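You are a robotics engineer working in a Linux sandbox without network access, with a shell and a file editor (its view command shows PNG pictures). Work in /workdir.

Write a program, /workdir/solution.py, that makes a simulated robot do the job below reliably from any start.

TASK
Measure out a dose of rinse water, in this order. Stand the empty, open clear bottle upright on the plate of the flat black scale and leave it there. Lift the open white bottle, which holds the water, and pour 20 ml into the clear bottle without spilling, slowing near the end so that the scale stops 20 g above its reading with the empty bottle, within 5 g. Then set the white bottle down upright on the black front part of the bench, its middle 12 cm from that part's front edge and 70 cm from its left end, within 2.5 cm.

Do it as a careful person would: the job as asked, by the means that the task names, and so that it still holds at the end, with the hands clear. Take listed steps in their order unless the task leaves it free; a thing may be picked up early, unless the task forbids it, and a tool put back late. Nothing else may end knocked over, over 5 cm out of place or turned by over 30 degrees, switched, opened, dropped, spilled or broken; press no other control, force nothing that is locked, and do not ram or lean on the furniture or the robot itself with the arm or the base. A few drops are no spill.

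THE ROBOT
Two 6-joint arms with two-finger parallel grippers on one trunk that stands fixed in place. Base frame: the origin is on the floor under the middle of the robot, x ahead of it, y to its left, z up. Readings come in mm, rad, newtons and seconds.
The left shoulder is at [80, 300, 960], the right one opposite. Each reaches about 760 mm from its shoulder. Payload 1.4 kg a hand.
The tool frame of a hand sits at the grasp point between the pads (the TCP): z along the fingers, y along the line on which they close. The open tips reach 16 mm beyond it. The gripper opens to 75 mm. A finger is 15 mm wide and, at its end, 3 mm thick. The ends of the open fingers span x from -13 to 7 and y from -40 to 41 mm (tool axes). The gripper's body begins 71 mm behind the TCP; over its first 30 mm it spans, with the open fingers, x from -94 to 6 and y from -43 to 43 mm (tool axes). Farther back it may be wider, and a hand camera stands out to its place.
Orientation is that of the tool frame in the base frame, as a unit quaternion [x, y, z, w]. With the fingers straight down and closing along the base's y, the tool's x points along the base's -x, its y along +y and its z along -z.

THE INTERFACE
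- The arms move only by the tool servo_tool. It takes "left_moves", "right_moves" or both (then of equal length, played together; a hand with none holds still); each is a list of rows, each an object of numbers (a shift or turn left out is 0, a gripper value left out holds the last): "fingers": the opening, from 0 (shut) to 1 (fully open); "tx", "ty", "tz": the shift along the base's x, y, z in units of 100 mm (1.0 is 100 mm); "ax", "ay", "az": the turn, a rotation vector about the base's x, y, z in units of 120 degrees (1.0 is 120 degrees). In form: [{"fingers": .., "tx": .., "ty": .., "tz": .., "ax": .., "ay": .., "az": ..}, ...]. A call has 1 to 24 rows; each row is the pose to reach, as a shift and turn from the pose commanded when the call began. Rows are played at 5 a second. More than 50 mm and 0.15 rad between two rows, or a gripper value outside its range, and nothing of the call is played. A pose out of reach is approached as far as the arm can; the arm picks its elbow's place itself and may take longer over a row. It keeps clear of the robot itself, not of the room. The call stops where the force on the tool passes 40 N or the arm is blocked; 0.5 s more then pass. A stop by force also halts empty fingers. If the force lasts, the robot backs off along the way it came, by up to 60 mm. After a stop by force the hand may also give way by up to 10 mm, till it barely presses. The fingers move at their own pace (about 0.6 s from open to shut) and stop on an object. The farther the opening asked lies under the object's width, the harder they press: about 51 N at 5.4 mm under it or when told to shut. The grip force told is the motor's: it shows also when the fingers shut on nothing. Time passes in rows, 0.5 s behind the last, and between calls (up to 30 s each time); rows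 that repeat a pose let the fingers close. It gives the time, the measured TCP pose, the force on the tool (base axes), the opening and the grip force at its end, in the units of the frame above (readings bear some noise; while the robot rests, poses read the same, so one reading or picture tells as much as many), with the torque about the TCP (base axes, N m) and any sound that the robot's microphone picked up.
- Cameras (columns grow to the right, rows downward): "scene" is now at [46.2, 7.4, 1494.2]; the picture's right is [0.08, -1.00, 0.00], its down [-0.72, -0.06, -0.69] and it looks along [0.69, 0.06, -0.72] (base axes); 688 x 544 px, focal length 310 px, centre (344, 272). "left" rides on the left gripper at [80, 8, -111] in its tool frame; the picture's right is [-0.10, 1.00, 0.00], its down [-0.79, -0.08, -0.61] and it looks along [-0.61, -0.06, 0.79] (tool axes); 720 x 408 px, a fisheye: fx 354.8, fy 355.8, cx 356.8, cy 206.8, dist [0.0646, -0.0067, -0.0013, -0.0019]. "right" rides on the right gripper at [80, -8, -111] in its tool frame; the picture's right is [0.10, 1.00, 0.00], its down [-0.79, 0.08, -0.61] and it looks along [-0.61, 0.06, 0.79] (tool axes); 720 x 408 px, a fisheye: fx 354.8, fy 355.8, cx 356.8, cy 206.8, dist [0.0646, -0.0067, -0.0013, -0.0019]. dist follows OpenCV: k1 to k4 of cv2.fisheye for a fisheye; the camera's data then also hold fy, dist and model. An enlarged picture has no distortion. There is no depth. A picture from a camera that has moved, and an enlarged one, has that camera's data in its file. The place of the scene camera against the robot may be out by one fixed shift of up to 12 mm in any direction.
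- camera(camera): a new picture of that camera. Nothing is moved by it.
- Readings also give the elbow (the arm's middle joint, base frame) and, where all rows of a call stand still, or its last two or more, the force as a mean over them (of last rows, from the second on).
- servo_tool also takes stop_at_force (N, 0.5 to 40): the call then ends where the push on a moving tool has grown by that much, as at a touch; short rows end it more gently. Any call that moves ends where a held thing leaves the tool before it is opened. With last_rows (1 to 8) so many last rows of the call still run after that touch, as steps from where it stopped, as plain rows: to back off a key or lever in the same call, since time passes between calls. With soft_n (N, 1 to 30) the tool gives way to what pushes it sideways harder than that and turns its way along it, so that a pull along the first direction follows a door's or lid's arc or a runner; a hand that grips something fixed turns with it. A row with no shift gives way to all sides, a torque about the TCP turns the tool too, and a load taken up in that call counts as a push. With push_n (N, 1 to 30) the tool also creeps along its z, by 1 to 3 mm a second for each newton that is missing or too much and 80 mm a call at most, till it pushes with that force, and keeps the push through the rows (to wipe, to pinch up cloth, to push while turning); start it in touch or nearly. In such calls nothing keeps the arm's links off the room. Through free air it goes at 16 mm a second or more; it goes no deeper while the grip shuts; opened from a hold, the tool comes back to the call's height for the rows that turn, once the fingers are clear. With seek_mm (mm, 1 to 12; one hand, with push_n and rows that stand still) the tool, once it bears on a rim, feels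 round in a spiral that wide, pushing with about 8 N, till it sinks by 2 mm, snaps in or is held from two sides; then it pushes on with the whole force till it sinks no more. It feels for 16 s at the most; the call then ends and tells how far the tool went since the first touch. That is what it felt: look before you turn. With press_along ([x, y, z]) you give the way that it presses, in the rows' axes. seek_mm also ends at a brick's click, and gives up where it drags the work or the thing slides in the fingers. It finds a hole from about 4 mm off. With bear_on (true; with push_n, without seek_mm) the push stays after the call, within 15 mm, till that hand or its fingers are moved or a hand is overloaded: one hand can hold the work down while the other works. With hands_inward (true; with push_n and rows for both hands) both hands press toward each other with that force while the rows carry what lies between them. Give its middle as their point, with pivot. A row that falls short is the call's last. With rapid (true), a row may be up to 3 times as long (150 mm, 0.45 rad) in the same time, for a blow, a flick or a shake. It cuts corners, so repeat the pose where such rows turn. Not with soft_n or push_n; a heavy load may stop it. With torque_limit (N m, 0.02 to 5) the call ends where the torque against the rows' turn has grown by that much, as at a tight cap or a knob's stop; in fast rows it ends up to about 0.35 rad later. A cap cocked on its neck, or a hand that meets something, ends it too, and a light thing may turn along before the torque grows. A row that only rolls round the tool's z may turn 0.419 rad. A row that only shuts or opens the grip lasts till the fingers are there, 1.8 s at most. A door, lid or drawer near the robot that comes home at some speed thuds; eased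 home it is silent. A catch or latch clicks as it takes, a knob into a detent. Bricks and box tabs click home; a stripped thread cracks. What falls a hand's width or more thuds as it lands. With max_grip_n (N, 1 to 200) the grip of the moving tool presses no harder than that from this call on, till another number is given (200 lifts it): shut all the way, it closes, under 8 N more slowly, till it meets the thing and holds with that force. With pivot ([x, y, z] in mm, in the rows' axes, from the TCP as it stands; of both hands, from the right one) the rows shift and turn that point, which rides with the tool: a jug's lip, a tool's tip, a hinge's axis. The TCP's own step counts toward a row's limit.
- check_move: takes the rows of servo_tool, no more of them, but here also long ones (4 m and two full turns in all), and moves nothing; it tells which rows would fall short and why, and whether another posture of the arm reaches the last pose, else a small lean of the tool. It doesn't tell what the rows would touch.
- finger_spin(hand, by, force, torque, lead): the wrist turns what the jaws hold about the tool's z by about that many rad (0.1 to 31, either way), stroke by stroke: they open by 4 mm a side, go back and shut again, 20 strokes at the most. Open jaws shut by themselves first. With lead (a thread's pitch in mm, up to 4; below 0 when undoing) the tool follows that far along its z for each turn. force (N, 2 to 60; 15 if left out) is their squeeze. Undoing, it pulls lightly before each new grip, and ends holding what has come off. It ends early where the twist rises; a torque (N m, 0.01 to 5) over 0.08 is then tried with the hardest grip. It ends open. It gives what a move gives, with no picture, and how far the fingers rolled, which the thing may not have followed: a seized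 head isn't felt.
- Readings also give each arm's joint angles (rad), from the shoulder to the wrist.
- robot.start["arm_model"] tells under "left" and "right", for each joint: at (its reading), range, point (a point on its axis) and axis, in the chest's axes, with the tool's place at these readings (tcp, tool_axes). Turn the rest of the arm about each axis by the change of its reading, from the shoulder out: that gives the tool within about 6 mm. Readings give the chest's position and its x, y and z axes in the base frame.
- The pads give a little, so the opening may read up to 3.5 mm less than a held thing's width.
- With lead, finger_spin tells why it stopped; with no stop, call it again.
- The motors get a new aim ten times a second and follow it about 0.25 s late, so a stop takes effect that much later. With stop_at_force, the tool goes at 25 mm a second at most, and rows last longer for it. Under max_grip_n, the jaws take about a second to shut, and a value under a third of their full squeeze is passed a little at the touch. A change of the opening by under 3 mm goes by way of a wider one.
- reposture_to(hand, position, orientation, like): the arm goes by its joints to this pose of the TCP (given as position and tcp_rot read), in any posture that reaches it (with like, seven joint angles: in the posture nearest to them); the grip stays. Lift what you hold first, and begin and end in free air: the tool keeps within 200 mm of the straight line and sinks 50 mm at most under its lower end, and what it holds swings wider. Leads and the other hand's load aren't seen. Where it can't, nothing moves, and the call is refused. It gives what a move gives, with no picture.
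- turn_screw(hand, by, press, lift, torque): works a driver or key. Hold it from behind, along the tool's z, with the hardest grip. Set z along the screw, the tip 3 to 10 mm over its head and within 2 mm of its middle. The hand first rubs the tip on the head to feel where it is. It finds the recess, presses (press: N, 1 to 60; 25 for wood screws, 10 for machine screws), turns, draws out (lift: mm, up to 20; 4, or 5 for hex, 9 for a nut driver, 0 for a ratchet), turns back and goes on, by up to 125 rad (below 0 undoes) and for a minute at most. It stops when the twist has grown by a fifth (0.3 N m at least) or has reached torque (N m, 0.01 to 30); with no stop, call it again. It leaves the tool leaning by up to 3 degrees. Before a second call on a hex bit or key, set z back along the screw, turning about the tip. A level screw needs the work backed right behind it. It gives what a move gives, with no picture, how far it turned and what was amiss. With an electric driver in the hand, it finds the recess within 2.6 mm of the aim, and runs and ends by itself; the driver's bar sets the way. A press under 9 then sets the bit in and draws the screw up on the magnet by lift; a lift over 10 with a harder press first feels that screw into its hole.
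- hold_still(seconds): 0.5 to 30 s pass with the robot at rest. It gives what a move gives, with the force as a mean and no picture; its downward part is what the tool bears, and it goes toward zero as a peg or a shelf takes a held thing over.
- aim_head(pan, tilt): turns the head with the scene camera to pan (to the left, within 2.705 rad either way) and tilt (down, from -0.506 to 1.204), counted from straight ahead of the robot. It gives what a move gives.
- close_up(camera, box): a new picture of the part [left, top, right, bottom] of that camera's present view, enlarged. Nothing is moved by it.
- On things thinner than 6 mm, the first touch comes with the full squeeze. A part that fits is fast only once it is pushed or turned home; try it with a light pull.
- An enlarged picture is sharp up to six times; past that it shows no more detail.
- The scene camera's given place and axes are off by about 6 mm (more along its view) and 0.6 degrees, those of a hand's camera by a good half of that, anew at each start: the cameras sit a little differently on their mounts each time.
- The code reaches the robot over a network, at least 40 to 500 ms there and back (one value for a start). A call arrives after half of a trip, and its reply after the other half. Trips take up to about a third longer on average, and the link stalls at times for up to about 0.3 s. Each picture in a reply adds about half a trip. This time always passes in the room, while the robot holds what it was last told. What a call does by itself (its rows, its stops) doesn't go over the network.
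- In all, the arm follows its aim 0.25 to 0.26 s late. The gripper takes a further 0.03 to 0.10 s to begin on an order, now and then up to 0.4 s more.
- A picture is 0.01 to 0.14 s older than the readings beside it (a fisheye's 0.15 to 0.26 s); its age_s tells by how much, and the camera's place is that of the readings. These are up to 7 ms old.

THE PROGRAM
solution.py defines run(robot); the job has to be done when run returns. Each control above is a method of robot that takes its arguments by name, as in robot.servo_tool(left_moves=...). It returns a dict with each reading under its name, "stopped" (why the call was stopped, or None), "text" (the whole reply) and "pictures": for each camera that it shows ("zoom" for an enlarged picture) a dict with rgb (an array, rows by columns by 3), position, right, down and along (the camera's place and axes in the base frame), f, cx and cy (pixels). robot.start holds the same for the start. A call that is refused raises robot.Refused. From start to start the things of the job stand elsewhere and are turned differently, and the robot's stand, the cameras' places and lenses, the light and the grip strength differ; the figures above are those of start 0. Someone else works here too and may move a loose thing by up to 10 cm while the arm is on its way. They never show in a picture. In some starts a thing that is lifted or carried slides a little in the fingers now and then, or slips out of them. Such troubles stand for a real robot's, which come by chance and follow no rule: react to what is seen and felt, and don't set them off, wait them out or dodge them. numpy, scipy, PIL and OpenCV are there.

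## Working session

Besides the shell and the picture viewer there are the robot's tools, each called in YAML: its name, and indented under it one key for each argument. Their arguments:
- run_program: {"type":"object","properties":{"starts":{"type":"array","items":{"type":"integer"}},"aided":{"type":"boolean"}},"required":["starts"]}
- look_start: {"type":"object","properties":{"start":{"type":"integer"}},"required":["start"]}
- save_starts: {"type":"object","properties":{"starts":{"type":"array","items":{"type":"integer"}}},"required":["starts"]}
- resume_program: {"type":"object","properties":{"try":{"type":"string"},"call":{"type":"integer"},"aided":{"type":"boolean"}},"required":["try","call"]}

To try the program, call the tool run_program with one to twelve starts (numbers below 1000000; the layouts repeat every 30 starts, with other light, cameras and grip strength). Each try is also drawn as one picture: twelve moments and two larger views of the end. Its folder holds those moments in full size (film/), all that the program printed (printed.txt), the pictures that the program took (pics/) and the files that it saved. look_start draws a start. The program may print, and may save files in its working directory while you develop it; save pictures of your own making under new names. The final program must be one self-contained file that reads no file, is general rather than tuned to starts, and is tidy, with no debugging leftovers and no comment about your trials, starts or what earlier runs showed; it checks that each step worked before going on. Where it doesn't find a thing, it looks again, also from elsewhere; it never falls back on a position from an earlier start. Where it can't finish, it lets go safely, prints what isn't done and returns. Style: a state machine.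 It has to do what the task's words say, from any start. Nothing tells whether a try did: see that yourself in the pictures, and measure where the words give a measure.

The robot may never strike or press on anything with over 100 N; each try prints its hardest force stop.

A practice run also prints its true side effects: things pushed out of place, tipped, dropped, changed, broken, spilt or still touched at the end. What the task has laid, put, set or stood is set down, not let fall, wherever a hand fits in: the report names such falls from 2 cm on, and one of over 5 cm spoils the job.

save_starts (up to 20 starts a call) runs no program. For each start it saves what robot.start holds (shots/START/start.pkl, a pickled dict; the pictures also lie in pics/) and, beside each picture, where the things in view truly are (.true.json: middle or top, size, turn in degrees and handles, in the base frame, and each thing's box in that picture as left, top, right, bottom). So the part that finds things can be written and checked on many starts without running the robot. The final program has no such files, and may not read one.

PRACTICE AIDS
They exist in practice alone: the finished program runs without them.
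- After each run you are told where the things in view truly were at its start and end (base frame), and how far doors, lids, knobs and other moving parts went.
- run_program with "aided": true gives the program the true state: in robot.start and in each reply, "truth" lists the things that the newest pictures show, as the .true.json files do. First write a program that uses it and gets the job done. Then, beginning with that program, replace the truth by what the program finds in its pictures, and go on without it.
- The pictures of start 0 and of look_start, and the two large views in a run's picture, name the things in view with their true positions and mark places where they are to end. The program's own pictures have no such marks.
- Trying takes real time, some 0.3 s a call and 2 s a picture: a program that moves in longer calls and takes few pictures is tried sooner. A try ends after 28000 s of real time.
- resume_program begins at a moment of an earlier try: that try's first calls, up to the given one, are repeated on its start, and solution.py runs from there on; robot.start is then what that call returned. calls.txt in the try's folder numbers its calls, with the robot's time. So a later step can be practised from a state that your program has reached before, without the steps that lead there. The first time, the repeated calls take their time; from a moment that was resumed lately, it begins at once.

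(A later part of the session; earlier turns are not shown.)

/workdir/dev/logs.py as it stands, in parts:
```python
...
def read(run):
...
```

run_program:
  starts: [5,6,7,9]
  aided: true

```text
start 5: the program ran to its end; ended at 258 s after 184 calls; force stops 0; side effects: none; picture: runs/014_start5/film.png
truly, at the start (base frame, mm): clear spray bottle middle [523.0, 141.0, 850.0], turned -11.0 degrees; parcel scale pan top [568.0, -2.0, 778.0], turned -90.0 degrees; alcohol refill bottle middle [581.0, -180.0, 835.0], turned 149.0 degrees; repair bench top [840.0, -140.0, 760.0], turned -90.0 degrees; red refill cap middle [600.0, -350.0, 768.0], turned -90.0 degrees; parcel scale tare button middle [464.0, -57.0, 779.0], slid to -0.0 (shut 0.0, open 2.0); spray button middle [676.0, 428.0, 776.0], slid to -0.0 (shut 0.0, open 5.0); parcel scale middle [550.0, -2.0, 769.0], turned -90.0 degrees; white spray head middle [777.0, 459.0, 776.0], turned -73.0 degrees; red socket switch middle [750.0, 203.0, 798.0], turned to -12.0 degrees (shut -12.0, open 12.0); white phone frame middle [777.0, -419.0, 764.0], turned -63.0 degrees; steel screw tray middle [725.0, 48.0, 766.0], turned -86.0 degrees
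truly, at the end (base frame, mm): clear spray bottle middle [547.0, -19.0, 868.0], turned -28.0 degrees; parcel scale pan top [568.0, -2.0, 778.0], turned -90.0 degrees; alcohol refill bottle middle [512.0, -242.0, 835.0], turned 142.0 degrees; repair bench top [840.0, -140.0, 760.0], turned -90.0 degrees
truly, parts that move: parcel scale tare button slides from 0 (shut) to 2 (open) mm: -0 at the start, -0 to -0 on the way, -0 at the end; spray button slides from 0 (shut) to 5 (open) mm: -0 at the start, -0 to -0 on the way, -0 at the end; red socket switch turns from -12 (shut) to 12 (open) degrees: -12 at the start, -12 to -12 on the way, -12 at the end
6   glance [0.63, 1.18] err [-0.1 -0.3 -0. ] tilt 77.5 read 77.7 true 77 lip [ 2.1 -0.1 10.2]
 168.3 #117   grams 38 tilt 77.5 read 77.7 true 77 lip [ 2.1 -0.1 10.2]
 172.5 #119   glance [0.66, 1.13] err [0.1 0.3 0.1] tilt 78.0 read 78.4 true 77 lip [ 2.9  0.4 11.2]
 172.5 #120   grams 38 tilt 78.0 read 78.4 true 77 lip [ 2.9  0.4 11.2]
 176.6 #122   glance [0.64, 1.15] err [-0.   0.2 -0.6] tilt 78.5 read 78.7 true 77 lip [ 2.3  1.1 11.2]
 176.6 #123   grams 38 tilt 78.5 read 78.7 true 77 lip [ 2.9  0.3 11.2]
 180.7 #125   glance [0.65, 1.13] err [-0.1 -0.5  0.2] tilt 79.0 read 79.0 true 78 lip [ 2.2 -0.5  8.8]
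 180.7 #126   grams 41 tilt 79.0 read 79.0 true 78 lip [ 2.9 -1.3  8.8]
 184.9 #128   grams 42 tilt 79.0 read 79.0 true 78 lip [ 3.6 -0.7  8.8]
 186.5 #130   glance [0.67, 1.13] err [ 0.   0.1 -0.1] tilt 79.5 read 79.6 true 78 lip [ 2.2 -0.2 10.8]
 186.5 #131   grams 42 tilt 79.5 read 79.6 true 78 lip [ 3.   0.4 10.8]
 190.6 #133   grams 42 tilt 79.5 read 79.7 true 78 lip [ 3.   0.4 11.8]
 192.2 #135   glance [0.64, 1.12] err [ 0.   0.2 -0. ] tilt 80.0 read 80.2 true 79 lip [ 2.5  1.  11.5]
 192.2 #136   grams 50 tilt 80.0 read 80.2 true 79 lip [ 2.5  1.  12.5]
 196.1 #138   grams 51 tilt 80.0 read 80.1 true 79 lip [ 3.1  0.1 12.5]
 197.7 #140   grams 52 tilt 80.5 read 80.7 true 79 lip [ 1.7  0.7 12.5]
 199.3 #142   grams 54 tilt 80.5 read 80.7 true 79 lip [ 2.5  1.3 12.5]
 201.0 #144   grams 56 tilt 80.5 read 80.7 true 79 lip [ 2.5  1.3 12.5]
 202.6 #146   grams 57 tilt 80.5 read 80.7 true 79 lip [ 2.5  1.3 12.5]
 204.2 #148   grams 58 tilt 80.5 read 80.7 true 79 lip [ 3.1  0.5 12.5]
 206.6 #149 WEIGH [799 s]
 207.8 #151   grams 58 tilt 63.0 read 63.3 true 62 lip [-10.9   2.2  32.5]
 209.4 #153   grams 58 tilt 63.0 read 63.3 true 62 lip [-10.9   2.3  31.5]
 211.1 #155   grams 58 tilt 63.0 read 63.3 true 62 lip [-10.9   2.3  31.5]
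 216.7 #156 PLACE_WHITE [830 s]
 227.6 #164   lags [-0.9 -1.9 -1.4 -1.1  2.8  6.7 -0.5] landed at 0.2
 227.6 #165   before opening [ 512. -242.  760.] 0
 231.8 #167   set white bottle offset [-13.3   9.4   9.2]
 231.8 #167 SURVEY [858 s]
 249.2 #176   grams 58 
 249.2 #177   look_for clear bottle 35 [0.9] [10.6 -6.5  0. ]
 249.2 #178   look_for white bottle 85 [1.02] [ 13.7 -10.2  -0. ]
 249.2 #178   goal err [12.9 -8.8  0. ] display [473.4  -9.3 778. ] 0.7345209717750549
 254.0 #180   grams 58 
 255.6 #182   grams 58 
 257.3 #184   grams 58 
Poured 20 g; the white bottle stands 4 mm from its goal.
 257.3 #184 END [899 s]

start 6: the program ran to its end; ended at 258 s after 172 calls; force stops 0; side effects: none; picture: runs/014_start6/film.png
truly, at the start (base frame, mm): clear spray bottle middle [483.0, 173.0, 850.0], turned 159.0 degrees; parcel scale pan top [518.0, 3.0, 778.0], turned -90.0 degrees; alcohol refill bottle middle [519.0, -199.0, 835.0], turned -32.0 degrees; repair bench top [790.0, -140.0, 760.0], turned -90.0 degrees; red refill cap middle [550.0, -350.0, 768.0], turned -90.0 degrees; parcel scale tare button middle [414.0, -52.0, 779.0], slid to -0.0 (shut 0.0, open 2.0); spray button middle [626.0, 428.0, 776.0], slid to -0.0 (shut 0.0, open 5.0); white spray head middle [727.0, 459.0, 776.0], turned -73.0 degrees; red socket switch middle [700.0, 203.0, 798.0], turned to -12.0 degrees (shut -12.0, open 12.0); parcel scale middle [500.0, 3.0, 769.0], turned -90.0 degrees; white phone frame middle [727.0, -419.0, 764.0], turned -63.0 degrees; steel screw tray middle [675.0, 53.0, 766.0], turned -86.0 degrees; large phone battery middle [782.0, -229.0, 783.0], turned -93.0 degrees; white tablet middle [789.0, -224.0, 773.0],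 turned -95.0 degrees; opened smartphone middle [793.0, -231.0, 782.0], turned -93.0 degrees; black tablet middle [802.0, -234.0, 764.0], turned -93.0 degrees
truly, at the end (base frame, mm): clear spray bottle middle [497.0, -18.0, 868.0], turned 141.0 degrees; parcel scale pan top [518.0, 3.0, 778.0], turned -90.0 degrees; alcohol refill bottle middle [462.0, -240.0, 835.0], turned -37.0 degrees; repair bench top [790.0, -140.0, 760.0], turned -90.0 degrees
truly, parts that move: parcel scale tare button slides from 0 (shut) to 2 (open) mm: -0 at the start, -0 to -0 on the way, -0 at the end; spray button slides from 0 (shut) to 5 (open) mm: -0 at the start, -0 to -0 on the way, -0 at the end; red socket switch turns from -12 (shut) to 12 (open) degrees: -12 at the start, -12 to -12 on the way, -12 at the end
0.1] tilt 76.0 read 76.2 true 76 lip [ 1.9 -1.5 12.5]
 161.6 #104   grams 38 tilt 76.0 read 76.2 true 76 lip [ 1.9 -1.5 12.5]
 166.1 #106   glance [0.61, 1.27] err [ 0.   0.1 -0.1] tilt 76.5 read 76.5 true 77 lip [ 2.8 -1.2 11.2]
 166.1 #107   grams 38 tilt 76.5 read 76.5 true 77 lip [ 2.8 -1.2 10.2]
 170.7 #109   glance [0.59, 1.23] err [-0.1 -0.2 -0.4] tilt 77.0 read 76.9 true 77 lip [ 2.6 -2.4  9.2]
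 170.7 #110   grams 38 tilt 77.0 read 76.9 true 77 lip [ 2.6 -2.4  9.2]
 175.4 #112   glance [0.59, 1.12] err [ 0.   0.1 -0.1] tilt 77.5 read 78.0 true 78 lip [ 3.5 -1.7  9.8]
 175.4 #113   grams 43 tilt 77.5 read 78.0 true 78 lip [ 3.5 -1.7  9.8]
 180.0 #115   grams 44 tilt 77.5 read 78.0 true 78 lip [ 3.5 -1.7  9.8]
 181.9 #117   glance [0.61, 1.13] err [0.  0.1 0.2] tilt 78.0 read 78.3 true 78 lip [ 4.3 -1.6 10.8]
 181.9 #118   grams 46 tilt 78.0 read 78.3 true 78 lip [ 4.3 -1.6 10.8]
 185.8 #120   grams 46 tilt 78.0 read 78.3 true 78 lip [ 4.3 -1.6 10.8]
 187.8 #122   glance [0.59, 1.14] err [-0.1 -0.2 -0. ] tilt 78.5 read 78.6 true 79 lip [ 3.5 -1.7 11.5]
 187.8 #123   grams 50 tilt 78.5 read 78.6 true 79 lip [ 3.5 -1.7 11.5]
 192.3 #125   grams 51 tilt 78.5 read 78.6 true 79 lip [ 3.5 -1.7 11.5]
 194.0 #127   grams 52 tilt 79.0 read 79.3 true 79 lip [ 2.9 -1.4 12.5]
 195.9 #129   grams 54 tilt 79.0 read 79.3 true 79 lip [ 2.9 -1.4 12.5]
 197.8 #131   grams 55 tilt 79.0 read 79.3 true 79 lip [ 2.9 -1.4 12.5]
 199.5 #133   grams 56 tilt 79.2 read 79.3 true 79 lip [ 4.3 -1.3 12.5]
 201.4 #135   grams 57 tilt 79.2 read 79.3 true 79 lip [ 4.3 -1.4 12.5]
 203.2 #137   grams 58 tilt 79.2 read 79.3 true 79 lip [ 4.3 -1.4 12.5]
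 205.8 #138 WEIGH [801 s]
 207.1 #140   grams 59 tilt 63.0 read 63.3 true 63 lip [-9.4 -0.6 29.2]
 209.0 #142   grams 59 tilt 63.0 read 63.3 true 63 lip [-9.4 -0.5 29.2]
 210.8 #144   grams 59 tilt 63.0 read 63.3 true 63 lip [-9.4 -0.5 29.2]
 216.7 #145 PLACE_WHITE [832 s]
 226.7 #152   lags [-2.9 -1.1 -1.2 -0.8  3.  -0.7] landed at 0.3
 226.7 #153   before opening [ 462. -240.  760.] 0
 231.1 #155   set white bottle offset [-15.4   4.7   2.5]
 231.1 #155 SURVEY [859 s]
 248.4 #164   grams 59 
 248.4 #165   look_for clear bottle 35 [0.7] [16.8 -1.7  0. ]
 248.4 #166   look_for white bottle 85 [0.54] [19.3 -9.9  0. ]
 248.4 #166   goal err [17.4 -6.7  0. ] display [428.4   1.8 778. ] 0.0
 253.9 #168   grams 59 
 255.7 #170   grams 59 
 257.6 #172   grams 59 
Poured 21 g; the white bottle stands 5 mm from its goal.
 257.6 #172 END [903 s]

start 7: the program ran to its end; ended at 397 s after 246 calls; force stops 0; side effects: none; picture: runs/014_start7/film.png
truly, at the start (base frame, mm): clear spray bottle middle [614.0, 273.0, 850.0], turned 132.0 degrees; parcel scale pan top [625.0, 70.0, 778.0], turned -90.0 degrees; alcohol refill bottle middle [635.0, -135.0, 835.0], turned -179.0 degrees; repair bench top [840.0, -40.0, 760.0], turned -90.0 degrees; red refill cap middle [600.0, -250.0, 768.0], turned -90.0 degrees; parcel scale tare button middle [521.0, 15.0, 779.0], slid to -0.0 (shut 0.0, open 2.0); parcel scale middle [607.0, 70.0, 769.0], turned -90.0 degrees; red socket switch middle [750.0, 303.0, 798.0], turned to -12.0 degrees (shut -12.0, open 12.0); spray button middle [676.0, 528.0, 776.0], slid to -0.0 (shut 0.0, open 5.0); white phone frame middle [777.0, -319.0, 764.0], turned -63.0 degrees; white spray head middle [777.0, 559.0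, 776.0], turned -73.0 degrees; steel screw tray middle [782.0, 120.0, 766.0], turned -86.0 degrees
truly, at the end (base frame, mm): clear spray bottle middle [608.0, 53.0, 868.0], turned 98.0 degrees; parcel scale pan top [625.0, 70.0, 778.0], turned -90.0 degrees; alcohol refill bottle middle [508.0, -142.0, 835.0], turned 173.0 degrees; repair bench top [840.0, -40.0, 760.0], turned -90.0 degrees
truly, parts that move: parcel scale tare button slides from 0 (shut) to 2 (open) mm: -0 at the start, -0 to -0 on the way, -0 at the end; red socket switch turns from -12 (shut) to 12 (open) degrees: -12 at the start, -12 to -12 on the way, -12 at the end; spray button slides from 0 (shut) to 5 (open) mm: -0 at the start, -0 to -0 on the way, -0 at the end
8]
 285.7 #171   grams 38 tilt 75.5 read 75.7 true 75 lip [ 2.1  1.2 10.8]
 290.1 #173   glance [0.62, 1.25] err [ 0.  -0.   0.3] tilt 76.0 read 76.2 true 76 lip [ 1.6  1.9 10.5]
 290.1 #174   grams 38 tilt 76.0 read 76.2 true 76 lip [ 1.6  1.9 10.5]
 295.8 #177   glance [0.63, 1.25] err [0.2 0.6 0.2] tilt 76.5 read 76.6 true 76 lip [3.  1.8 9.5]
 295.8 #178   grams 38 tilt 76.5 read 76.6 true 76 lip [ 3.   1.8 10.5]
 300.3 #180   glance [0.63, 1.26] err [-0.2 -0.5 -0.4] tilt 77.0 read 76.8 true 76 lip [ 2.4  2.8 12.5]
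 300.3 #181   grams 38 tilt 77.0 read 76.8 true 76 lip [ 2.4  2.8 12.5]
 304.9 #183   glance [0.63, 1.22] err [0.1 0.2 0.4] tilt 77.5 read 77.9 true 77 lip [ 3.3  3.1 13.2]
 304.9 #184   grams 38 tilt 77.5 read 77.9 true 77 lip [ 3.3  3.1 13.2]
 309.9 #187   glance [0.63, 1.15] err [ 0.1  0.4 -0.7] tilt 78.0 read 78.3 true 77 lip [ 3.9  2.3 10.2]
 309.9 #188   grams 39 tilt 78.0 read 78.3 true 77 lip [ 3.1  1.7 10.2]
 314.3 #190   glance [0.63, 1.14] err [-0.1 -0.6 -0. ] tilt 78.5 read 78.3 true 78 lip [3.2 1.7 8.8]
 314.3 #191   grams 41 tilt 78.5 read 78.3 true 78 lip [3.2 1.7 8.8]
 318.8 #193   grams 41 tilt 78.5 read 78.4 true 78 lip [4.  2.2 8.8]
 323.1 #197   glance [0.64, 1.11] err [0.2 0.4 0.9] tilt 79.0 read 79.2 true 78 lip [ 4.   2.4 11.8]
 323.1 #198   grams 46 tilt 79.0 read 79.2 true 78 lip [ 4.   2.4 11.8]
 329.9 #202   grams 49 tilt 79.5 read 79.5 true 79 lip [ 4.1  2.2 10.5]
 334.2 #206   grams 53 tilt 80.0 read 80.1 true 79 lip [3.3 1.6 8.5]
 338.4 #210   grams 56 tilt 80.2 read 80.2 true 80 lip [ 2.7  2.6 10.2]
 340.3 #212   grams 58 tilt 80.2 read 80.2 true 80 lip [ 2.7  2.6 10.2]
 342.9 #213 WEIGH [1038 s]
 344.2 #215   grams 58 tilt 63.0 read 63.1 true 62 lip [-9.3  4.1 32.5]
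 346.1 #217   grams 58 tilt 63.0 read 63.2 true 62 lip [-10.1   3.5  32.5]
 348.1 #219   grams 58 tilt 63.0 read 63.2 true 62 lip [-10.1   3.5  32.5]
 353.9 #220 PLACE_WHITE [1069 s]
 363.7 #226   lags [ 1.3  0.2  2.9  7.3 -1.1] landed at 8.2
 363.7 #227   before opening [ 507. -142.  760.] 1
 368.3 #229   set white bottle offset [-3.2 12.4 11.3]
 368.3 #229 SURVEY [1097 s]
 386.8 #238   grams 58 
 386.8 #239   look_for clear bottle 35 [1.05] [-1.1 -9.3  0. ]
 386.8 #240   look_for white bottle 85 [1.0] [  0.8 -10.4   0. ]
 386.8 #240   goal err [ -0.6 -15.2   0. ] display [519.8  60.8 778. ] 0.0
 392.3 #242   grams 58 
 394.2 #244   grams 58 
 396.1 #246   grams 58 
Poured 20 g; the white bottle stands 3 mm from its goal.
 396.1 #246 END [1144 s]

start 9: the program ran to its end; ended at 237 s after 188 calls; force stops 0; side effects: none; picture: runs/014_start9/film.png
truly, at the start (base frame, mm): clear spray bottle middle [584.0, 225.0, 850.0], turned 30.0 degrees; parcel scale pan top [618.0, 49.0, 778.0], turned -90.0 degrees; alcohol refill bottle middle [619.0, -120.0, 835.0], turned -118.0 degrees; repair bench top [890.0, -90.0, 760.0], turned -90.0 degrees; red refill cap middle [650.0, -300.0, 768.0], turned -90.0 degrees; parcel scale tare button middle [514.0, -6.0, 779.0], slid to -0.0 (shut 0.0, open 2.0); parcel scale middle [600.0, 49.0, 769.0], turned -90.0 degrees; spray button middle [726.0, 478.0, 776.0], slid to -0.0 (shut 0.0, open 5.0); red socket switch middle [800.0, 253.0, 798.0], turned to -12.0 degrees (shut -12.0, open 12.0); white spray head middle [827.0, 509.0, 776.0], turned -73.0 degrees; steel screw tray middle [775.0, 99.0, 766.0], turned -86.0 degrees
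truly, at the end (base frame, mm): clear spray bottle middle [592.0, 34.0, 868.0], turned 3.0 degrees; parcel scale pan top [618.0, 49.0, 778.0], turned -90.0 degrees; alcohol refill bottle middle [561.0, -177.0, 835.0], turned -122.0 degrees; repair bench top [890.0, -90.0, 760.0], turned -90.0 degrees
truly, parts that move: parcel scale tare button slides from 0 (shut) to 2 (open) mm: -0 at the start, -0 to -0 on the way, -0 at the end; spray button slides from 0 (shut) to 5 (open) mm: -0 at the start, -0 to -0 on the way, -0 at the end; red socket switch turns from -12 (shut) to 12 (open) degrees: -12 at the start, -12 to -12 on the way, -12 at the end
ad 77.6 true 76 lip [ 1.8  3.5 12.5]
 157.8 #120   glance [0.63, 1.21] err [ 0.  -0.   0.2] tilt 78.0 read 78.2 true 77 lip [ 3.1  1.8 11.2]
 157.8 #121   grams 38 tilt 78.0 read 78.2 true 77 lip [ 3.9  2.5 11.2]
 161.4 #123   glance [0.62, 1.22] err [-0.  0. -0.] tilt 78.5 read 78.6 true 77 lip [ 3.3  3.1 12.2]
 161.4 #124   grams 38 tilt 78.5 read 78.6 true 77 lip [ 3.3  3.1 12.2]
 164.5 #126   glance [0.63, 1.19] err [0.2 0.6 0.8] tilt 79.0 read 79.2 true 78 lip [ 1.2  3.3 11.8]
 164.5 #127   grams 40 tilt 79.0 read 79.2 true 78 lip [ 1.2  3.3 11.8]
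 168.1 #129   glance [0.6, 1.22] err [-0.1 -0.6  0.1] tilt 79.5 read 79.5 true 78 lip [1.8 2.1 9.8]
 168.1 #130   grams 41 tilt 79.5 read 79.5 true 78 lip [1.8 2.1 9.8]
 171.3 #132   grams 41 tilt 79.5 read 79.5 true 78 lip [2.6 2.6 9.8]
 172.5 #134   glance [0.62, 1.2] err [-0.1 -0.4 -0. ] tilt 80.0 read 79.8 true 78 lip [ 2.6  2.4 10.8]
 172.5 #135   grams 41 tilt 80.0 read 79.8 true 78 lip [ 2.6  2.4 10.8]
 176.2 #137   grams 41 tilt 80.0 read 79.9 true 78 lip [ 2.6  2.3 10.8]
 177.4 #139   glance [0.6, 1.18] err [0.1 0.3 0.3] tilt 80.5 read 80.6 true 79 lip [ 2.7  2.5 10.5]
 177.4 #140   grams 47 tilt 80.5 read 80.6 true 79 lip [ 2.7  2.5 10.5]
 181.0 #142   grams 49 tilt 80.5 read 80.6 true 79 lip [ 3.4  3.  11.5]
 182.3 #144   grams 50 tilt 81.0 read 80.8 true 79 lip [ 2.8  3.9 11.5]
 183.7 #146   grams 51 tilt 81.0 read 80.8 true 79 lip [ 2.8  3.9 11.5]
 185.0 #148   grams 52 tilt 81.0 read 80.9 true 79 lip [ 2.8  3.9 11.5]
 186.3 #150   grams 54 tilt 81.4 read 81.7 true 80 lip [ 2.1  3.5 11.2]
 187.6 #152   grams 59 tilt 81.4 read 81.7 true 80 lip [ 2.1  3.4 11.2]
 189.9 #153 WEIGH [767 s]
 191.0 #155   grams 59 tilt 63.0 read 63.4 true 62 lip [-8.1  2.3 26.5]
 192.3 #157   grams 59 tilt 63.0 read 63.4 true 62 lip [-8.1  2.3 26.5]
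 193.7 #159   grams 59 tilt 63.0 read 63.4 true 62 lip [-8.1  2.3 26.5]
 199.0 #160 PLACE_WHITE [791 s]
 208.6 #168   lags [ 1.8 -0.9  0.3 -0.4  2.7  6.7 -0.5] landed at 0.2
 208.6 #169   before opening [ 561. -177.  760.] 0
 212.5 #171   set white bottle offset [-3.5 -6.9  8. ]
 212.5 #171 SURVEY [820 s]
 229.6 #180   grams 59 
 229.6 #181   look_for clear bottle 35 [0.85] [ 7.8 12.6  0. ]
 229.6 #182   look_for white bottle 85 [0.94] [ 5.2 10.1  0. ]
 229.6 #182   goal err [ 4.5 22.1  0. ] display [520.2  61.8 778. ] 0.0
 233.6 #184   grams 59 
 235.0 #186   grams 59 
 236.3 #188   grams 59 
Poured 21 g; the white bottle stands 2 mm from its goal.
 236.3 #188 END [860 s]
```

```bash
cd /workdir && grep -v "grams\|glance" runs/014_start7/printed.txt | cut -c1-190
```

```text
   0.0 #  0 SURVEY [0 s]
  17.0 #  9   look_for white bottle 85 [0.77] [  0.4 -10.1   0. ]
  17.0 # 10   look_for clear bottle 85 [0.94] [ -2.6 -10.9  -0. ]
  17.0 # 10   goal err [  0.7 -15.3   0. ] display [519.3  60.7 778. ] 1.2453641891479492
  17.0 # 10 FETCH_CLEAR [34 s]
  25.6 # 13   look_for clear bottle 12 [0.96] [ -2.5 -10.8  -0. ]
  25.6 # 14   sight clear bottle 20 [0.91] arm-true [  2.4 -10.2 -11.3] skew [ 2.8 -3.6 -2.8] slip [-1.8 -1.   3.9] tilt 0
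  30.9 # 16   sight clear bottle 8 [0.94] arm-true [  3.3  -7.8 -11.4] skew [ 3.1 -3.7 -3.1] slip [-1.8 -1.   3.9] tilt 0
  30.9 # 16     off centre 3.0
  33.6 # 18   sight clear bottle 8 [0.99] arm-true [  5.5  -2.7 -12.3] skew [ 3.3 -3.9 -3.4] slip [-1.8 -1.   3.9] tilt 0
  33.6 # 18     off centre 4.1
  36.6 # 20   sight clear bottle 8 [0.94] arm-true [  5.9  -0.8 -12.4] skew [ 3.4 -3.7 -3.4] slip [-1.8 -1.   3.9] tilt 0
  36.6 # 20     off centre 2.5
  38.7 # 22   sight clear bottle 8 [1.0] arm-true [  5.2  -1.2 -12.3] skew [ 3.3 -3.4 -3.4] slip [-1.8 -1.   3.9] tilt 0
  38.7 # 22     off centre 1.0
  41.2 # 23   approached; true foot [614. 273. 760.] 0 was [614. 273. 760.]
  47.0 # 26   picked clear bottle 64.5 19.6
  47.0 # 26 PLACE_CLEAR [80 s]
  59.9 # 36   lags [1.2 0.5 1.6 1.1 5.1 8.9 0.4] landed at 3.3
  59.9 # 37   before opening [604.  53. 777.] 2
  64.5 # 39   set clear bottle offset [10.3  6.3 -9. ]
  64.5 # 39 TARE [113 s]
  66.3 # 41   sight clear bottle 14 [1.07] arm-true [ -1.5  -3.5 -10.8] skew [ 2.1 -3.3 -2.1] slip [-1.8 -1.   3.9] tilt 0
  72.7 # 47 FETCH_WHITE [126 s]
  78.3 # 50   look_for white bottle 12 [0.78] [  0.1 -10.2   0. ]
  78.3 # 51   sight white bottle 20 [0.74] arm-true [1.6 0.7 3.4] skew [ 0.1  1.1 -0.1] slip [-1.3 -0.7  0.4] tilt 0
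  83.3 # 53   sight white bottle 8 [0.7] arm-true [1.7 2.5 5.3] skew [0.  0.5 0. ] slip [-1.3 -0.7  0.4] tilt 0
  83.3 # 53     off centre 0.3
  86.0 # 55   sight white bottle 8 [0.81] arm-true [0.7 2.4 5.6] skew [ 0.   0.4 -0.1] slip [-1.3 -0.7  0.4] tilt 0
  86.0 # 55     off centre 0.7
  88.5 # 57   sight white bottle 8 [0.86] arm-true [-0.3  3.1  4.2] skew [ 0.1  1.1 -0.2] slip [-1.3 -0.7  0.4] tilt 0
  88.5 # 57     off centre 0.6
  91.1 # 58   approached; true foot [ 635. -135.  760.] 0 was [ 635. -135.  760.]
   !! 61 servo_tool stopped in row 4 (right hand): the held thing left the tool; the commanded pose is now the measured one [('stopped in row 4 (right hand)', 'the held thing left the tool; 
  97.2 # 61   qualities []
FETCH_WHITE: the right arm was stopped: stopped in row 4 (right hand): the held thing left the tool; the commanded pose is now the measured one
  97.2 # 61 RECOVER [168 s]
  99.4 # 62 SURVEY [171 s]
 118.6 # 72   look_for clear bottle 35 [1.1] [-1.6 -9.4  0. ]
 118.6 # 73   look_for white bottle 85 [0.81] [  0.3 -10.7   0. ]
 118.6 # 73   goal err [ -0.6 -15.3   0. ] display [519.8  60.8 778. ] 0.0
 118.6 # 73 TARE [202 s]
 128.0 # 75   sight clear bottle 14 [1.06] arm-true [ -1.7  -5.7 -10. ] skew [ 2.1 -3.4 -2. ] slip [-1.8 -1.   3.9] tilt 0
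 134.4 # 81 FETCH_WHITE [220 s]
 140.0 # 84   look_for white bottle 12 [0.82] [  0.2 -10.8   0. ]
 140.0 # 85   sight white bottle 20 [0.73] arm-true [1.8 0.3 3.7] skew [-0.   1.1  0. ] slip [-1.2 -0.9  0.2] tilt 0
 144.8 # 87   sight white bottle 8 [0.69] arm-true [1.2 1.5 4.5] skew [-0.   0.9 -0. ] slip [-1.2 -0.9  0.2] tilt 0
 144.8 # 87     off centre 0.8
 147.5 # 89   sight white bottle 8 [0.81] arm-true [0.6 0.7 4.7] skew [ 0.   0.8 -0.2] slip [-1.2 -0.9  0.2] tilt 0
 147.5 # 89     off centre 0.5
 150.2 # 91   sight white bottle 8 [0.81] arm-true [0.1 1.  5.4] skew [ 0.   0.1 -0.1] slip [-1.2 -0.9  0.2] tilt 0
 150.2 # 91     off centre 1.4
 152.8 # 92   approached; true foot [ 635. -136.  760.] 0 was [ 635. -136.  760.]
   !! 95 servo_tool stopped in row 4 (right hand): the held thing left the tool; the commanded pose is now the measured one [('stopped in row 4 (right hand)', 'the held thing left the tool; 
 159.0 # 95   qualities []
FETCH_WHITE: the right arm was stopped: stopped in row 4 (right hand): the held thing left the tool; the commanded pose is now the measured one
 159.0 # 95 RECOVER [260 s]
 161.3 # 96 SURVEY [262 s]
 180.8 #106   look_for clear bottle 35 [1.1] [-1.6 -9.4  0. ]
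 180.8 #107   look_for white bottle 85 [0.45] None
 180.8 #108   look_for white bottle 85 [0.85] [ -0.3 -10.4  -0. ]
 180.8 #108   goal err [ -0.4 -13.2  -0. ] display [519.2  60.7 778. ] 0.5906571745872498
 180.8 #108 TARE [294 s]
 191.5 #110   sight clear bottle 14 [1.05] arm-true [ -2.7  -6.3 -11.2] skew [ 2.1 -3.1 -2. ] slip [-1.8 -1.   3.9] tilt 0
 197.9 #116 FETCH_WHITE [312 s]
 203.5 #119   look_for white bottle 12 [0.83] [ -0.3 -10.6   0. ]
 203.5 #120   sight white bottle 20 [0.74] arm-true [1.2 0.4 4.7] skew [-0.1  0.6  0.1] slip [-0.5 -0.7 -0.6] tilt 0
 208.4 #122   sight white bottle 8 [0.71] arm-true [0.1 1.1 5.2] skew [-0.   0.3 -0.1] slip [-0.5 -0.7 -0.6] tilt 0
 208.4 #122     off centre 1.8
 211.0 #124   sight white bottle 8 [0.82] arm-true [-1.2  2.7  5. ] skew [ 0.   0.4 -0.3] slip [-0.5 -0.7 -0.6] tilt 0
 211.0 #124     off centre 0.7
 213.5 #126   sight white bottle 8 [0.83] arm-true [-1.6  3.2  3.1] skew [ 0.1  0.2 -0.4] slip [-0.5 -0.7 -0.6] tilt 0
 213.5 #126     off centre 0.2
 216.2 #127   approached; true foot [ 634. -140.  760.] 0 was [ 634. -140.  760.]
 221.6 #130   picked white bottle 67.5 32.8
 221.6 #130 BRING [352 s]
 221.6 #131   look_for clear bottle 12 [1.1] [-1.7 -9.4  0. ]
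 223.9 #133   sight clear bottle 14 [1.05] arm-true [ -2.1  -5.9 -11.4] skew [ 2.1 -2.9 -2.1] slip [-1.8 -1.   3.9] tilt 0
 235.2 #138   sight clear bottle 14 [1.02] arm-true [-3.  -3.8 -9.6] skew [ 1.  -2.4 -0.8] slip [-1.8 -1.   3.9] tilt 0
 235.2 #139 AIM [391 s]
 252.8 #147   sight clear bottle 14 [1.06] arm-true [ -2.   -5.9 -11.3] skew [ 2.1 -3.  -2. ] slip [-1.8 -1.   3.9] tilt 0
 252.8 #148 POUR [464 s]
 342.9 #213 WEIGH [1038 s]
 353.9 #220 PLACE_WHITE [1069 s]
 363.7 #226   lags [ 1.3  0.2  2.9  7.3 -1.1] landed at 8.2
 363.7 #227   before opening [ 507. -142.  760.] 1
 368.3 #229   set white bottle offset [-3.2 12.4 11.3]
 368.3 #229 SURVEY [1097 s]
 386.8 #239   look_for clear bottle 35 [1.05] [-1.1 -9.3  0. ]
 386.8 #240   look_for white bottle 85 [1.0] [  0.8 -10.4   0. ]
 386.8 #240   goal err [ -0.6 -15.2   0. ] display [519.8  60.8 778. ] 0.0
Poured 20 g; the white bottle stands 3 mm from its goal.
 396.1 #246 END [1144 s]
```

```bash
cd /workdir && for s in 5 6 9; do echo == $s; grep -v "grams\|glance" runs/014_start$s/printed.txt | cut -c1-170 | grep -v "^ *[0-9.]* # *[0-9]* *[A-Z_]* \[" ; done
```

```text
== 5
  17.4 # 10   look_for white bottle 85 [0.94] [13.5 -8.4  0. ]
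  17.4 # 11   look_for clear bottle 85 [0.98] [ 8.1 -5.5  0. ]
  17.4 # 11   goal err [ 13.1 -10.3   0. ] display [472.6  -9.3 778. ] 1.1457626819610596
  25.5 # 14   look_for clear bottle 12 [0.92] [ 8.2 -5.6  0. ]
  25.5 # 15   sight clear bottle 20 [1.02] arm-true [-2.9 -3.4 -1. ] skew [-1.1  0.2  1. ] slip [2.7 3.6 1.3] tilt 0
  29.9 # 17   sight clear bottle 8 [0.99] arm-true [-1.7 -1.1 -0.4] skew [-1.   0.1  1. ] slip [2.7 3.6 1.3] tilt 0
  29.9 # 17     off centre 3.3
  32.5 # 19   sight clear bottle 8 [0.94] arm-true [ 0.2 -0.2  0.3] skew [-0.9 -0.1  0.8] slip [2.7 3.6 1.3] tilt 0
  32.5 # 19     off centre 1.7
  35.0 # 21   sight clear bottle 8 [1.06] arm-true [0.  0.8 0. ] skew [-1.   0.4  0.9] slip [2.7 3.6 1.3] tilt 0
  35.0 # 21     off centre 1.1
  37.3 # 22   approached; true foot [523. 141. 760.] 0 was [523. 141. 760.]
  42.8 # 25   picked clear bottle 65.2 16.4
  54.2 # 35   lags [1.8 1.3 1.6 0.7 4.3 8.2 0.1] landed at 2.3
  54.2 # 36   before opening [547. -20. 778.] 0
  59.1 # 38   set clear bottle offset [-5.5  5.7  2.3]
  60.9 # 40   sight clear bottle 14 [1.01] arm-true [-2.   0.   0.9] skew [-1.1  0.4  1.1] slip [2.7 3.6 1.3] tilt 0
  71.7 # 49   look_for white bottle 12 [1.01] [13.6 -8.6  0. ]
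  71.7 # 50   sight white bottle 20 [0.81] arm-true [-2.9  7.   4.9] skew [-0.9  2.6  1.6] slip [-1.  -1.6  5.4] tilt 0
  76.1 # 52   sight white bottle 8 [0.79] arm-true [-1.9  5.8  7.6] skew [-1.   2.2  2. ] slip [-1.  -1.6  5.4] tilt 0
  76.1 # 52     off centre 1.5
  78.5 # 54   sight white bottle 8 [0.9] arm-true [-2.1  2.2  7.9] skew [-1.   2.4  2.1] slip [-1.  -1.6  5.4] tilt 0
  78.5 # 54     off centre 3.0
  81.0 # 56   sight white bottle 8 [0.9] arm-true [-1.7 -0.   8.8] skew [-1.   1.9  2.2] slip [-1.  -1.6  5.4] tilt 0
  81.0 # 56     off centre 2.6
  83.0 # 58   sight white bottle 8 [0.9] arm-true [-1.7  0.1  9. ] skew [-1.   2.1  2.2] slip [-1.  -1.6  5.4] tilt 0
  83.0 # 58     off centre 0.0
  85.3 # 59   approached; true foot [ 581. -180.  760.] 0 was [ 581. -180.  760.]
  90.4 # 62   picked white bottle 67.7 34.2
  90.4 # 63   look_for clear bottle 12 [0.95] [10.2 -6.9  0. ]
  92.5 # 65   sight clear bottle 14 [1.03] arm-true [-2.1  0.1  0.5] skew [-1.2  0.5  1.1] slip [2.7 3.6 1.3] tilt 0
 103.8 # 70   sight clear bottle 14 [0.97] arm-true [-3.1  2.7  0.3] skew [-0.9  1.5  0.8] slip [2.7 3.6 1.3] tilt 0
 120.2 # 79   sight clear bottle 14 [0.98] arm-true [-3.7 -2.   0.5] skew [-1.1  0.7  1.1] slip [2.7 3.6 1.3] tilt 0
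 227.6 #164   lags [-0.9 -1.9 -1.4 -1.1  2.8  6.7 -0.5] landed at 0.2
 227.6 #165   before opening [ 512. -242.  760.] 0
 231.8 #167   set white bottle offset [-13.3   9.4   9.2]
 249.2 #177   look_for clear bottle 35 [0.9] [10.6 -6.5  0. ]
 249.2 #178   look_for white bottle 85 [1.02] [ 13.7 -10.2  -0. ]
 249.2 #178   goal err [12.9 -8.8  0. ] display [473.4  -9.3 778. ] 0.7345209717750549
Poured 20 g; the white bottle stands 4 mm from its goal.
== 6
  18.0 # 10   look_for white bottle 85 [0.57] [18.4 -7.3  0. ]
  18.0 # 11   look_for clear bottle 85 [0.77] [15.3  3.3  0. ]
  18.0 # 11   goal err [17.5 -5.6  0. ] display [427.4   1.8 778. ] 0.0
  27.3 # 14   look_for clear bottle 12 [0.76] [15.6  3.2  0. ]
  27.3 # 15   sight clear bottle 20 [0.99] arm-true [-1.4 -3.  -4.4] skew [ 0.6 -1.1 -0.6] slip [0.4 0.5 3.1] tilt 0
  32.3 # 17   sight clear bottle 8 [0.97] arm-true [-0.4 -2.1 -4.7] skew [ 0.7 -1.1 -0.7] slip [0.4 0.5 3.1] tilt 0
  32.3 # 17     off centre 2.3
  35.0 # 19   sight clear bottle 8 [1.0] arm-true [ 2.2  0.9 -4.3] skew [ 0.8 -1.4 -0.9] slip [0.4 0.5 3.1] tilt 0
  35.0 # 19     off centre 2.9
  37.7 # 21   sight clear bottle 8 [0.99] arm-true [ 2.2  2.2 -4.9] skew [ 0.8 -0.9 -0.8] slip [0.4 0.5 3.1] tilt 0
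  37.7 # 21     off centre 1.5
  40.2 # 22   approached; true foot [483. 173. 760.] 0 was [483. 173. 760.]
  46.2 # 25   picked clear bottle 65.0 16.2
  58.5 # 35   lags [-1.4  1.7  0.5  1.   3.3  7.4  0.1] landed at 1.5
  58.5 # 36   before opening [497. -18. 778.] 0
  64.0 # 38   set clear bottle offset [-8.7 -4.6 -3.4]
  65.8 # 40   sight clear bottle 14 [1.01] arm-true [-1.1 -0.7 -3.8] skew [ 0.5 -1.  -0.5] slip [0.4 0.5 3.1] tilt 0
  77.2 # 49   look_for white bottle 12 [0.56] [18.4 -7.5  0. ]
  77.2 # 50   sight white bottle 20 [0.77] arm-true [-0.6  5.4  0.6] skew [-0.1  0.5  0.1] slip [ 1.7 -2.1  3.7] tilt 0
  81.9 # 52   sight white bottle 8 [0.78] arm-true [-0.6  4.5  1.1] skew [-0.1  0.5  0.2] slip [ 1.7 -2.1  3.7] tilt 0
  81.9 # 52     off centre 1.4
  84.5 # 54   sight white bottle 8 [0.8] arm-true [0.2 0.1 2. ] skew [-0.2  0.3  0.4] slip [ 1.7 -2.1  3.7] tilt 0
  84.5 # 54     off centre 1.9
  87.3 # 56   sight white bottle 8 [0.73] arm-true [ 0.4 -1.5  2.3] skew [-0.2  0.2  0.4] slip [ 1.7 -2.1  3.7] tilt 0
  87.3 # 56     off centre 1.0
  89.8 # 57   approached; true foot [ 519. -199.  760.] 0 was [ 519. -199.  760.]
  95.3 # 60   picked white bottle 67.7 33.0
  95.3 # 61   look_for clear bottle 12 [0.78] [16.7 -1.9  0. ]
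  97.6 # 63   sight clear bottle 14 [1.02] arm-true [-0.8 -0.7 -4.4] skew [ 0.5 -0.8 -0.5] slip [0.4 0.5 3.1] tilt 0
 109.6 # 68   sight clear bottle 14 [0.96] arm-true [-0.7  2.4 -4. ] skew [0.  0.  0.1] slip [0.4 0.5 3.1] tilt 0
 126.3 # 77   sight clear bottle 14 [1.0] arm-true [-1.2 -0.6 -4.4] skew [ 0.5 -0.6 -0.5] slip [0.4 0.5 3.1] tilt 0
 226.7 #152   lags [-2.9 -1.1 -1.2 -0.8  3.  -0.7] landed at 0.3
 226.7 #153   before opening [ 462. -240.  760.] 0
 231.1 #155   set white bottle offset [-15.4   4.7   2.5]
 248.4 #165   look_for clear bottle 35 [0.7] [16.8 -1.7  0. ]
 248.4 #166   look_for white bottle 85 [0.54] [19.3 -9.9  0. ]
 248.4 #166   goal err [17.4 -6.7  0. ] display [428.4   1.8 778. ] 0.0
Poured 21 g; the white bottle stands 5 mm from its goal.
== 9
  16.9 # 10   look_for white bottle 85 [0.85] [ 5.3 10.8  0. ]
  16.9 # 11   look_for clear bottle 85 [0.9] [ 9.1 15.5  0. ]
  16.9 # 11   goal err [ 4.5 20.  -0. ] display [519.2  61.9 778. ] -0.7639007568359375
  24.2 # 14   look_for clear bottle 12 [0.86] [ 9.1 15.6  0. ]
  24.2 # 15   sight clear bottle 20 [0.95] arm-true [-2.8 -0.9  6.5] skew [-0.2  3.3  0.2] slip [ 8.1  1.  -6.4] tilt 0
  27.8 # 17   sight clear bottle 8 [0.95] arm-true [-3.3 -2.   7.7] skew [-0.2  3.3  0.2] slip [ 8.1  1.  -6.4] tilt 0
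  27.8 # 17     off centre 0.6
  30.0 # 19   sight clear bottle 8 [0.91] arm-true [-2.3 -1.7  8.7] skew [-0.2  3.1  0.1] slip [ 8.1  1.  -6.4] tilt 0
  30.0 # 19     off centre 1.1
  32.4 # 21   sight clear bottle 8 [1.05] arm-true [-1.9 -0.3  9.5] skew [-0.2  3.1  0.2] slip [ 8.1  1.  -6.4] tilt 0
  32.4 # 21     off centre 1.3
  34.4 # 22   approached; true foot [584. 225. 760.] 0 was [584. 225. 760.]
  39.3 # 25   picked clear bottle 65.5 20.3
  49.5 # 35   lags [-0.3 -0.5 -0.5  0.   4.1  7.9  0.1] landed at 2.0
  49.5 # 36   before opening [593.  34. 778.] 0
  54.2 # 38   set clear bottle offset [ -9.8 -17.5  11.5]
  55.8 # 40   sight clear bottle 14 [1.02] arm-true [-2.1  0.5  8.5] skew [ 0.   3.6 -0.1] slip [ 8.1  1.  -6.4] tilt 0
  66.0 # 49   look_for white bottle 12 [0.73] [ 5.4 10.6  0. ]
  66.0 # 50   sight white bottle 20 [0.83] arm-true [-0.6  2.8  4. ] skew [ 0.   1.9 -0. ] slip [-1.4 -1.6 -1.2] tilt 0
  69.8 # 52   sight white bottle 8 [0.9] arm-true [0.5 0.1 5.9] skew [ 0.1  1.7 -0.1] slip [-1.4 -1.6 -1.2] tilt 0
  69.8 # 52     off centre 3.7
  71.9 # 54   sight white bottle 8 [0.93] arm-true [-0.6  0.9  6.4] skew [ 0.1  2.  -0.2] slip [-1.4 -1.6 -1.2] tilt 0
  71.9 # 54     off centre 1.4
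  74.1 # 56   sight white bottle 8 [0.96] arm-true [-2.1  3.7  7.1] skew [ 0.1  2.  -0.3] slip [-1.4 -1.6 -1.2] tilt 0
  74.1 # 56     off centre 2.4
  75.8 # 58   sight white bottle 8 [0.96] arm-true [-1.8  4.3  7.8] skew [ 0.1  1.8 -0.3] slip [-1.4 -1.6 -1.2] tilt 0
  75.8 # 58     off centre 1.9
  77.8 # 59   approached; true foot [ 619. -120.  760.] 0 was [ 619. -120.  760.]
  82.7 # 62   picked white bottle 67.6 31.9
  82.7 # 63   look_for clear bottle 12 [0.94] [ 7.4 12.7  0. ]
  84.5 # 65   sight clear bottle 14 [1.0] arm-true [-2.   0.6  9.7] skew [ 0.1  4.  -0.2] slip [ 8.1  1.  -6.4] tilt 0
  95.2 # 70   sight clear bottle 14 [0.97] arm-true [-0.2  3.3  5.9] skew [ 1.   2.9 -1.3] slip [ 8.1  1.  -6.4] tilt 0
 110.1 # 79   sight clear bottle 14 [0.96] arm-true [-3.3 -0.9  8.5] skew [ 0.1  3.8 -0.2] slip [ 8.1  1.  -6.4] tilt 0
 208.6 #168   lags [ 1.8 -0.9  0.3 -0.4  2.7  6.7 -0.5] landed at 0.2
 208.6 #169   before opening [ 561. -177.  760.] 0
 212.5 #171   set white bottle offset [-3.5 -6.9  8. ]
 229.6 #181   look_for clear bottle 35 [0.85] [ 7.8 12.6  0. ]
 229.6 #182   look_for white bottle 85 [0.94] [ 5.2 10.1  0. ]
 229.6 #182   goal err [ 4.5 22.1  0. ] display [520.2  61.8 778. ] 0.0
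Poured 21 g; the white bottle stands 2 mm from its goal.
```

```bash
cd /workdir && cat dev/logs.py && cat > dev/q1.py <<'E'
import sys; sys.path.insert(0,'dev')
from logs import *
import numpy as np
L=read(sys.argv[1]); side=sys.argv[2]
nm={'left':'clear spray bottle','right':'alcohol refill bottle'}[side]
for i in map(int,sys.argv[3:]):
    e=L[i]; r=e['reply']
    t=e['T'].get(nm,{})
    print(i,e['name'],e['tag'],'t',r.get('clock'),'pos',r.get(side+'_position'),'w',r.get(side+'_gripper_width'),'gf',r.get(side+'_grasp_force'),'F',r.get(side+'_contact_force'),'snd',r.get('sound'),'| true',t.get('centre'),t.get('tilt'), r.get('stopped'))
    if r.get('stopped'): print({k:v for k,v in r.items() if k not in('truth','arm_model') and not k.startswith('left')}); print(e['args'])
E
python dev/q1.py 014_start7 right 58 59 60 61 62 63 92 93 94 95 96 127 128 129 130 | cut -c1-1500
```

```text
import pickle,cv2,numpy as np
def read(run):
    out=[]
    with open(f'/workdir/runs/{run}/log.pkl','rb') as f:
        while True:
            try: out.append(pickle.load(f))
            except EOFError: break
    st={}; T={}
    for i,e in enumerate(out):
        st={**st,**e['reply']}; T={**T,**e['reply'].get('truth',{})}; e['state']=st; e['T']=T; e['i']=i
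    return out
def pic(e,c=None):
    P=e['reply']['pics']; p=dict(P[c] if c else list(P.values())[0]); p['rgb']=cv2.imdecode(np.frombuffer(p['rgb'],np.uint8),1)[:,:,::-1].copy(); return p
def pics(log,*tags): return [e for e in log[1:] if e['reply']['pics'] and (not tags or e['tag'] in tags)]
58 servo_tool move t 91.1 pos [631.5, -133.0, 838.9] w 75.0 gf 0.1 F [-5.0, -1.9, 3.0] snd None | true [635.0, -135.0, 835.0] 0 None
59 servo_tool grip t 93.3 pos [631.6, -132.6, 839.0] w 67.8 gf 33.9 F [-4.3, -1.8, 2.5] snd None | true [635.0, -136.0, 835.0] 0 None
60 servo_tool pick_up t 95.0 pos [632.0, -132.6, 842.9] w 67.8 gf 33.7 F [5.6, 0.2, -9.1] snd None | true [635.0, -136.0, 836.0] 0 None
61 servo_tool move t 97.2 pos [643.5, -129.9, 917.8] w 27.5 gf 0.1 F [-1.8, -0.9, -0.6] snd None | true [635.0, -137.0, 835.0] 0 stopped in row 4 (right hand): the held thing left the tool; the commanded pose is now the measured one
{'stopped': 'stopped in row 4 (right hand): the held thing left the tool; the commanded pose is now the measured one', 'clock': 97.2, 'right_position': [643.5, -129.9, 917.8], 'right_tcp_rot': [-0.111, 0.762, 0.087, 0.632], 'right_contact_force': [-1.8, -0.9, -0.6], 'right_torque': [0.02, -0.09, 0.04], 'right_gripper_width': 27.5, 'right_grasp_force': 0.1, 'right_joint angles': [0.284, 0.675, 0.0, 1.824, -0.742, 1.573, -0.007], 'right_elbow': [238.0, -247.9, 1166.1], "right joints allow a turn about the tool's z of": [1.92, -1.92], 'chest position': [-0.1, -0.2, 960.1], 'chest axes': [[1.0, 0.0, 0.0], [0.0, 1.0, 0.0], [0.0, 0.0, 1.0]], 'head pan, tilt': [0.002, 0.899], 'stopped in row 4 (right hand)': 'the held thing left the tool; the commanded pose is now the measured one', 'pics': {}}
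{'right_moves': [{'tx': -0.007764256887272722, 'ty': -0.0014407375497563636, 'tz': 0.05982786504418072, 'ax': -6.136405986802024e-05, 'ay': 0.0008044374924357795, 'az': 0.0008138184914433901}, {'tx': -0.002412042994666308, 'ty': -0.0029250223860196913, 'tz': 0.22351009246679723, 'ax': 0.0006199171389834905, 'ay': -0.0010319435397475542, 'az': 0.0012849365435803673}, {'tx': -0.002841859216979401, 'ty': -0.00792726689938945, 'tz': 0.3782364954706645, 'ax': 0.000906201318997786, 'ay': -0.0018485707106334357, 'az': 0.0012650102244482222}, {'tx': -0.0057265590266592885, 'ty': -0.010951915163872741, 'tz': 0.4428837837927949, 'ax': 0.0008872235638265635, 'ay': -0.0017139000112178248, 'az': 0.0012560608889310041}]}
62 servo_tool grip t 99.4 pos [643.5, -131.0, 917.9] w 75.0 gf 0.0 F [0.7, 1.1, -0.6] snd None | true [635.0, -136.0, 835.0] 0 None
63 servo_tool move t 101.7 pos [643.4, -131.0, 917.9] w 75.0 gf 0.0 F [0.0, 0.7, 0.2] snd None | true [635.0, -136.0, 835.0] 0 None
92 servo_tool move t 152.8 pos [631.6, -135.6, 842.1] w 75.0 gf 0.0 F [-4.0, -2.1, 1.7] snd None | true [635.0, -136.0, 835.0] 0 None
93 servo_tool grip t 154.9 pos [632.3, -134.7, 842.2] w 67.5 gf 33.0 F [-3.6, -1.7, 1.1] snd None | true [636.0, -138.0, 835.0] 0 None
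94 servo_tool pick_up t 156.5 pos [632.9, -132.8, 845.7] w 67.5 gf 33.1 F [1.2, 1.0, -8.7] snd None | true [635.0, -136.0, 835.0] 0 None
95 servo_tool move t 159.0 pos [644.3, -131.4, 923.8] w 29.0 gf 0.1 F [-2.6, 0.2, -1.0] snd None | true [634.0, -140.0, 835.0] 0 stopped in row 4 (right hand): the held thing left the tool; the commanded pose is now the measured one
{'stopped': 'stopped in row 4 (right hand): the held thing left the tool; the commanded pose is now the measured one', 'clock': 159.0, 'right_position': [644.3, -131.4, 923.8], 'right_tcp_rot': [-0.111, 0.766, 0.09, 0.627], 'right_contact_force': [-2.6, 0.2, -1.0], 'right_torque': [0.06, -0.05, -0.04], 'right_gripper_width': 29.0, 'right_grasp_force': 0.1, 'right_joint angles': [0.279, 0.658, 0.0, 1.812, -0.7, 1.566, -0.003], 'right_elbow': [234.9, -250.1, 1169.0], "right joints allow a turn about the tool's z of": [1.92, -1.92], 'chest position': [-0.1, -0.2, 960.1], 'chest axes': [[1.0, 0.0, 0.0], [0.0, 1.0, 0.0], [0.0, 0.0, 1.0]], 'head pan, tilt': [0.002, 0.899], 'stopped in row 4 (right hand)': 'the held thing left the tool; the commanded pose is now the measured one', 'pics': {}}
{'right_moves': [{'tx': -0.012652681444668587, 'ty': -0.010015475994754297, 'tz': 0.04521453570083054, 'ax': -0.0007790932604339597, 'ay': 0.002777536200073946, 'az': -0.00016306157605487474}, {'tx': -0.02015153685102291, 'ty': -0.018382257805574228, 'tz': 0.19015644632211207, 'ax': -0.00061585696489654, 'ay': 0.0025712406718603627, 'az': 6.09624130013478e-05}, {'tx': 0.00043260377058004453, 'ty': -0.018511989996823103, 'tz': 0.38607681786303716, 'ax': 0.0011540205320629126, 'ay': -0.0031318581883686696, 'az': 0.00028633443312193704}, {'tx': 0.0072906088432080195, 'ty': -0.01927920104496877, 'tz': 0.4714945590429363, 'ax': 0.0018508403125378275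, 'ay': -0.005380941606902992, 'az': 0.00038738769903477174}]}
96 servo_tool grip t 161.3 pos [644.1, -130.8, 924.0] w 74.5 gf 0.0 F [-1.0, 0.0, 0.1] snd None | true [634.0, -140.0, 835.0] 0 None
127 servo_tool move t 216.2 pos [629.8, -137.4, 837.8] w 74.5 gf 0.1 F [-5.2, -1.9, 3.1] snd None | true [634.0, -140.0, 835.0] 0 None
128 servo_tool grip t 218.2 pos [629.7, -137.4, 837.7] w 67.5 gf 32.2 F [-2.8, -0.8, 1.5] snd None | true [634.0, -140.0, 835.0] 0 None
129 servo_tool pick_up t 219.9 pos [630.1, -138.4, 839.9] w 67.5 gf 33.1 F [0.2, -0.1, -2.8] snd None | true [633.0, -141.0, 835.0] 0 None
130 servo_tool move t 221.6 pos [629.6, -136.7, 883.4] w 67.5 gf 32.8 F [-0.3, -1.3, -6.6] snd None | true [633.0, -140.0, 877.0] 0 None
```

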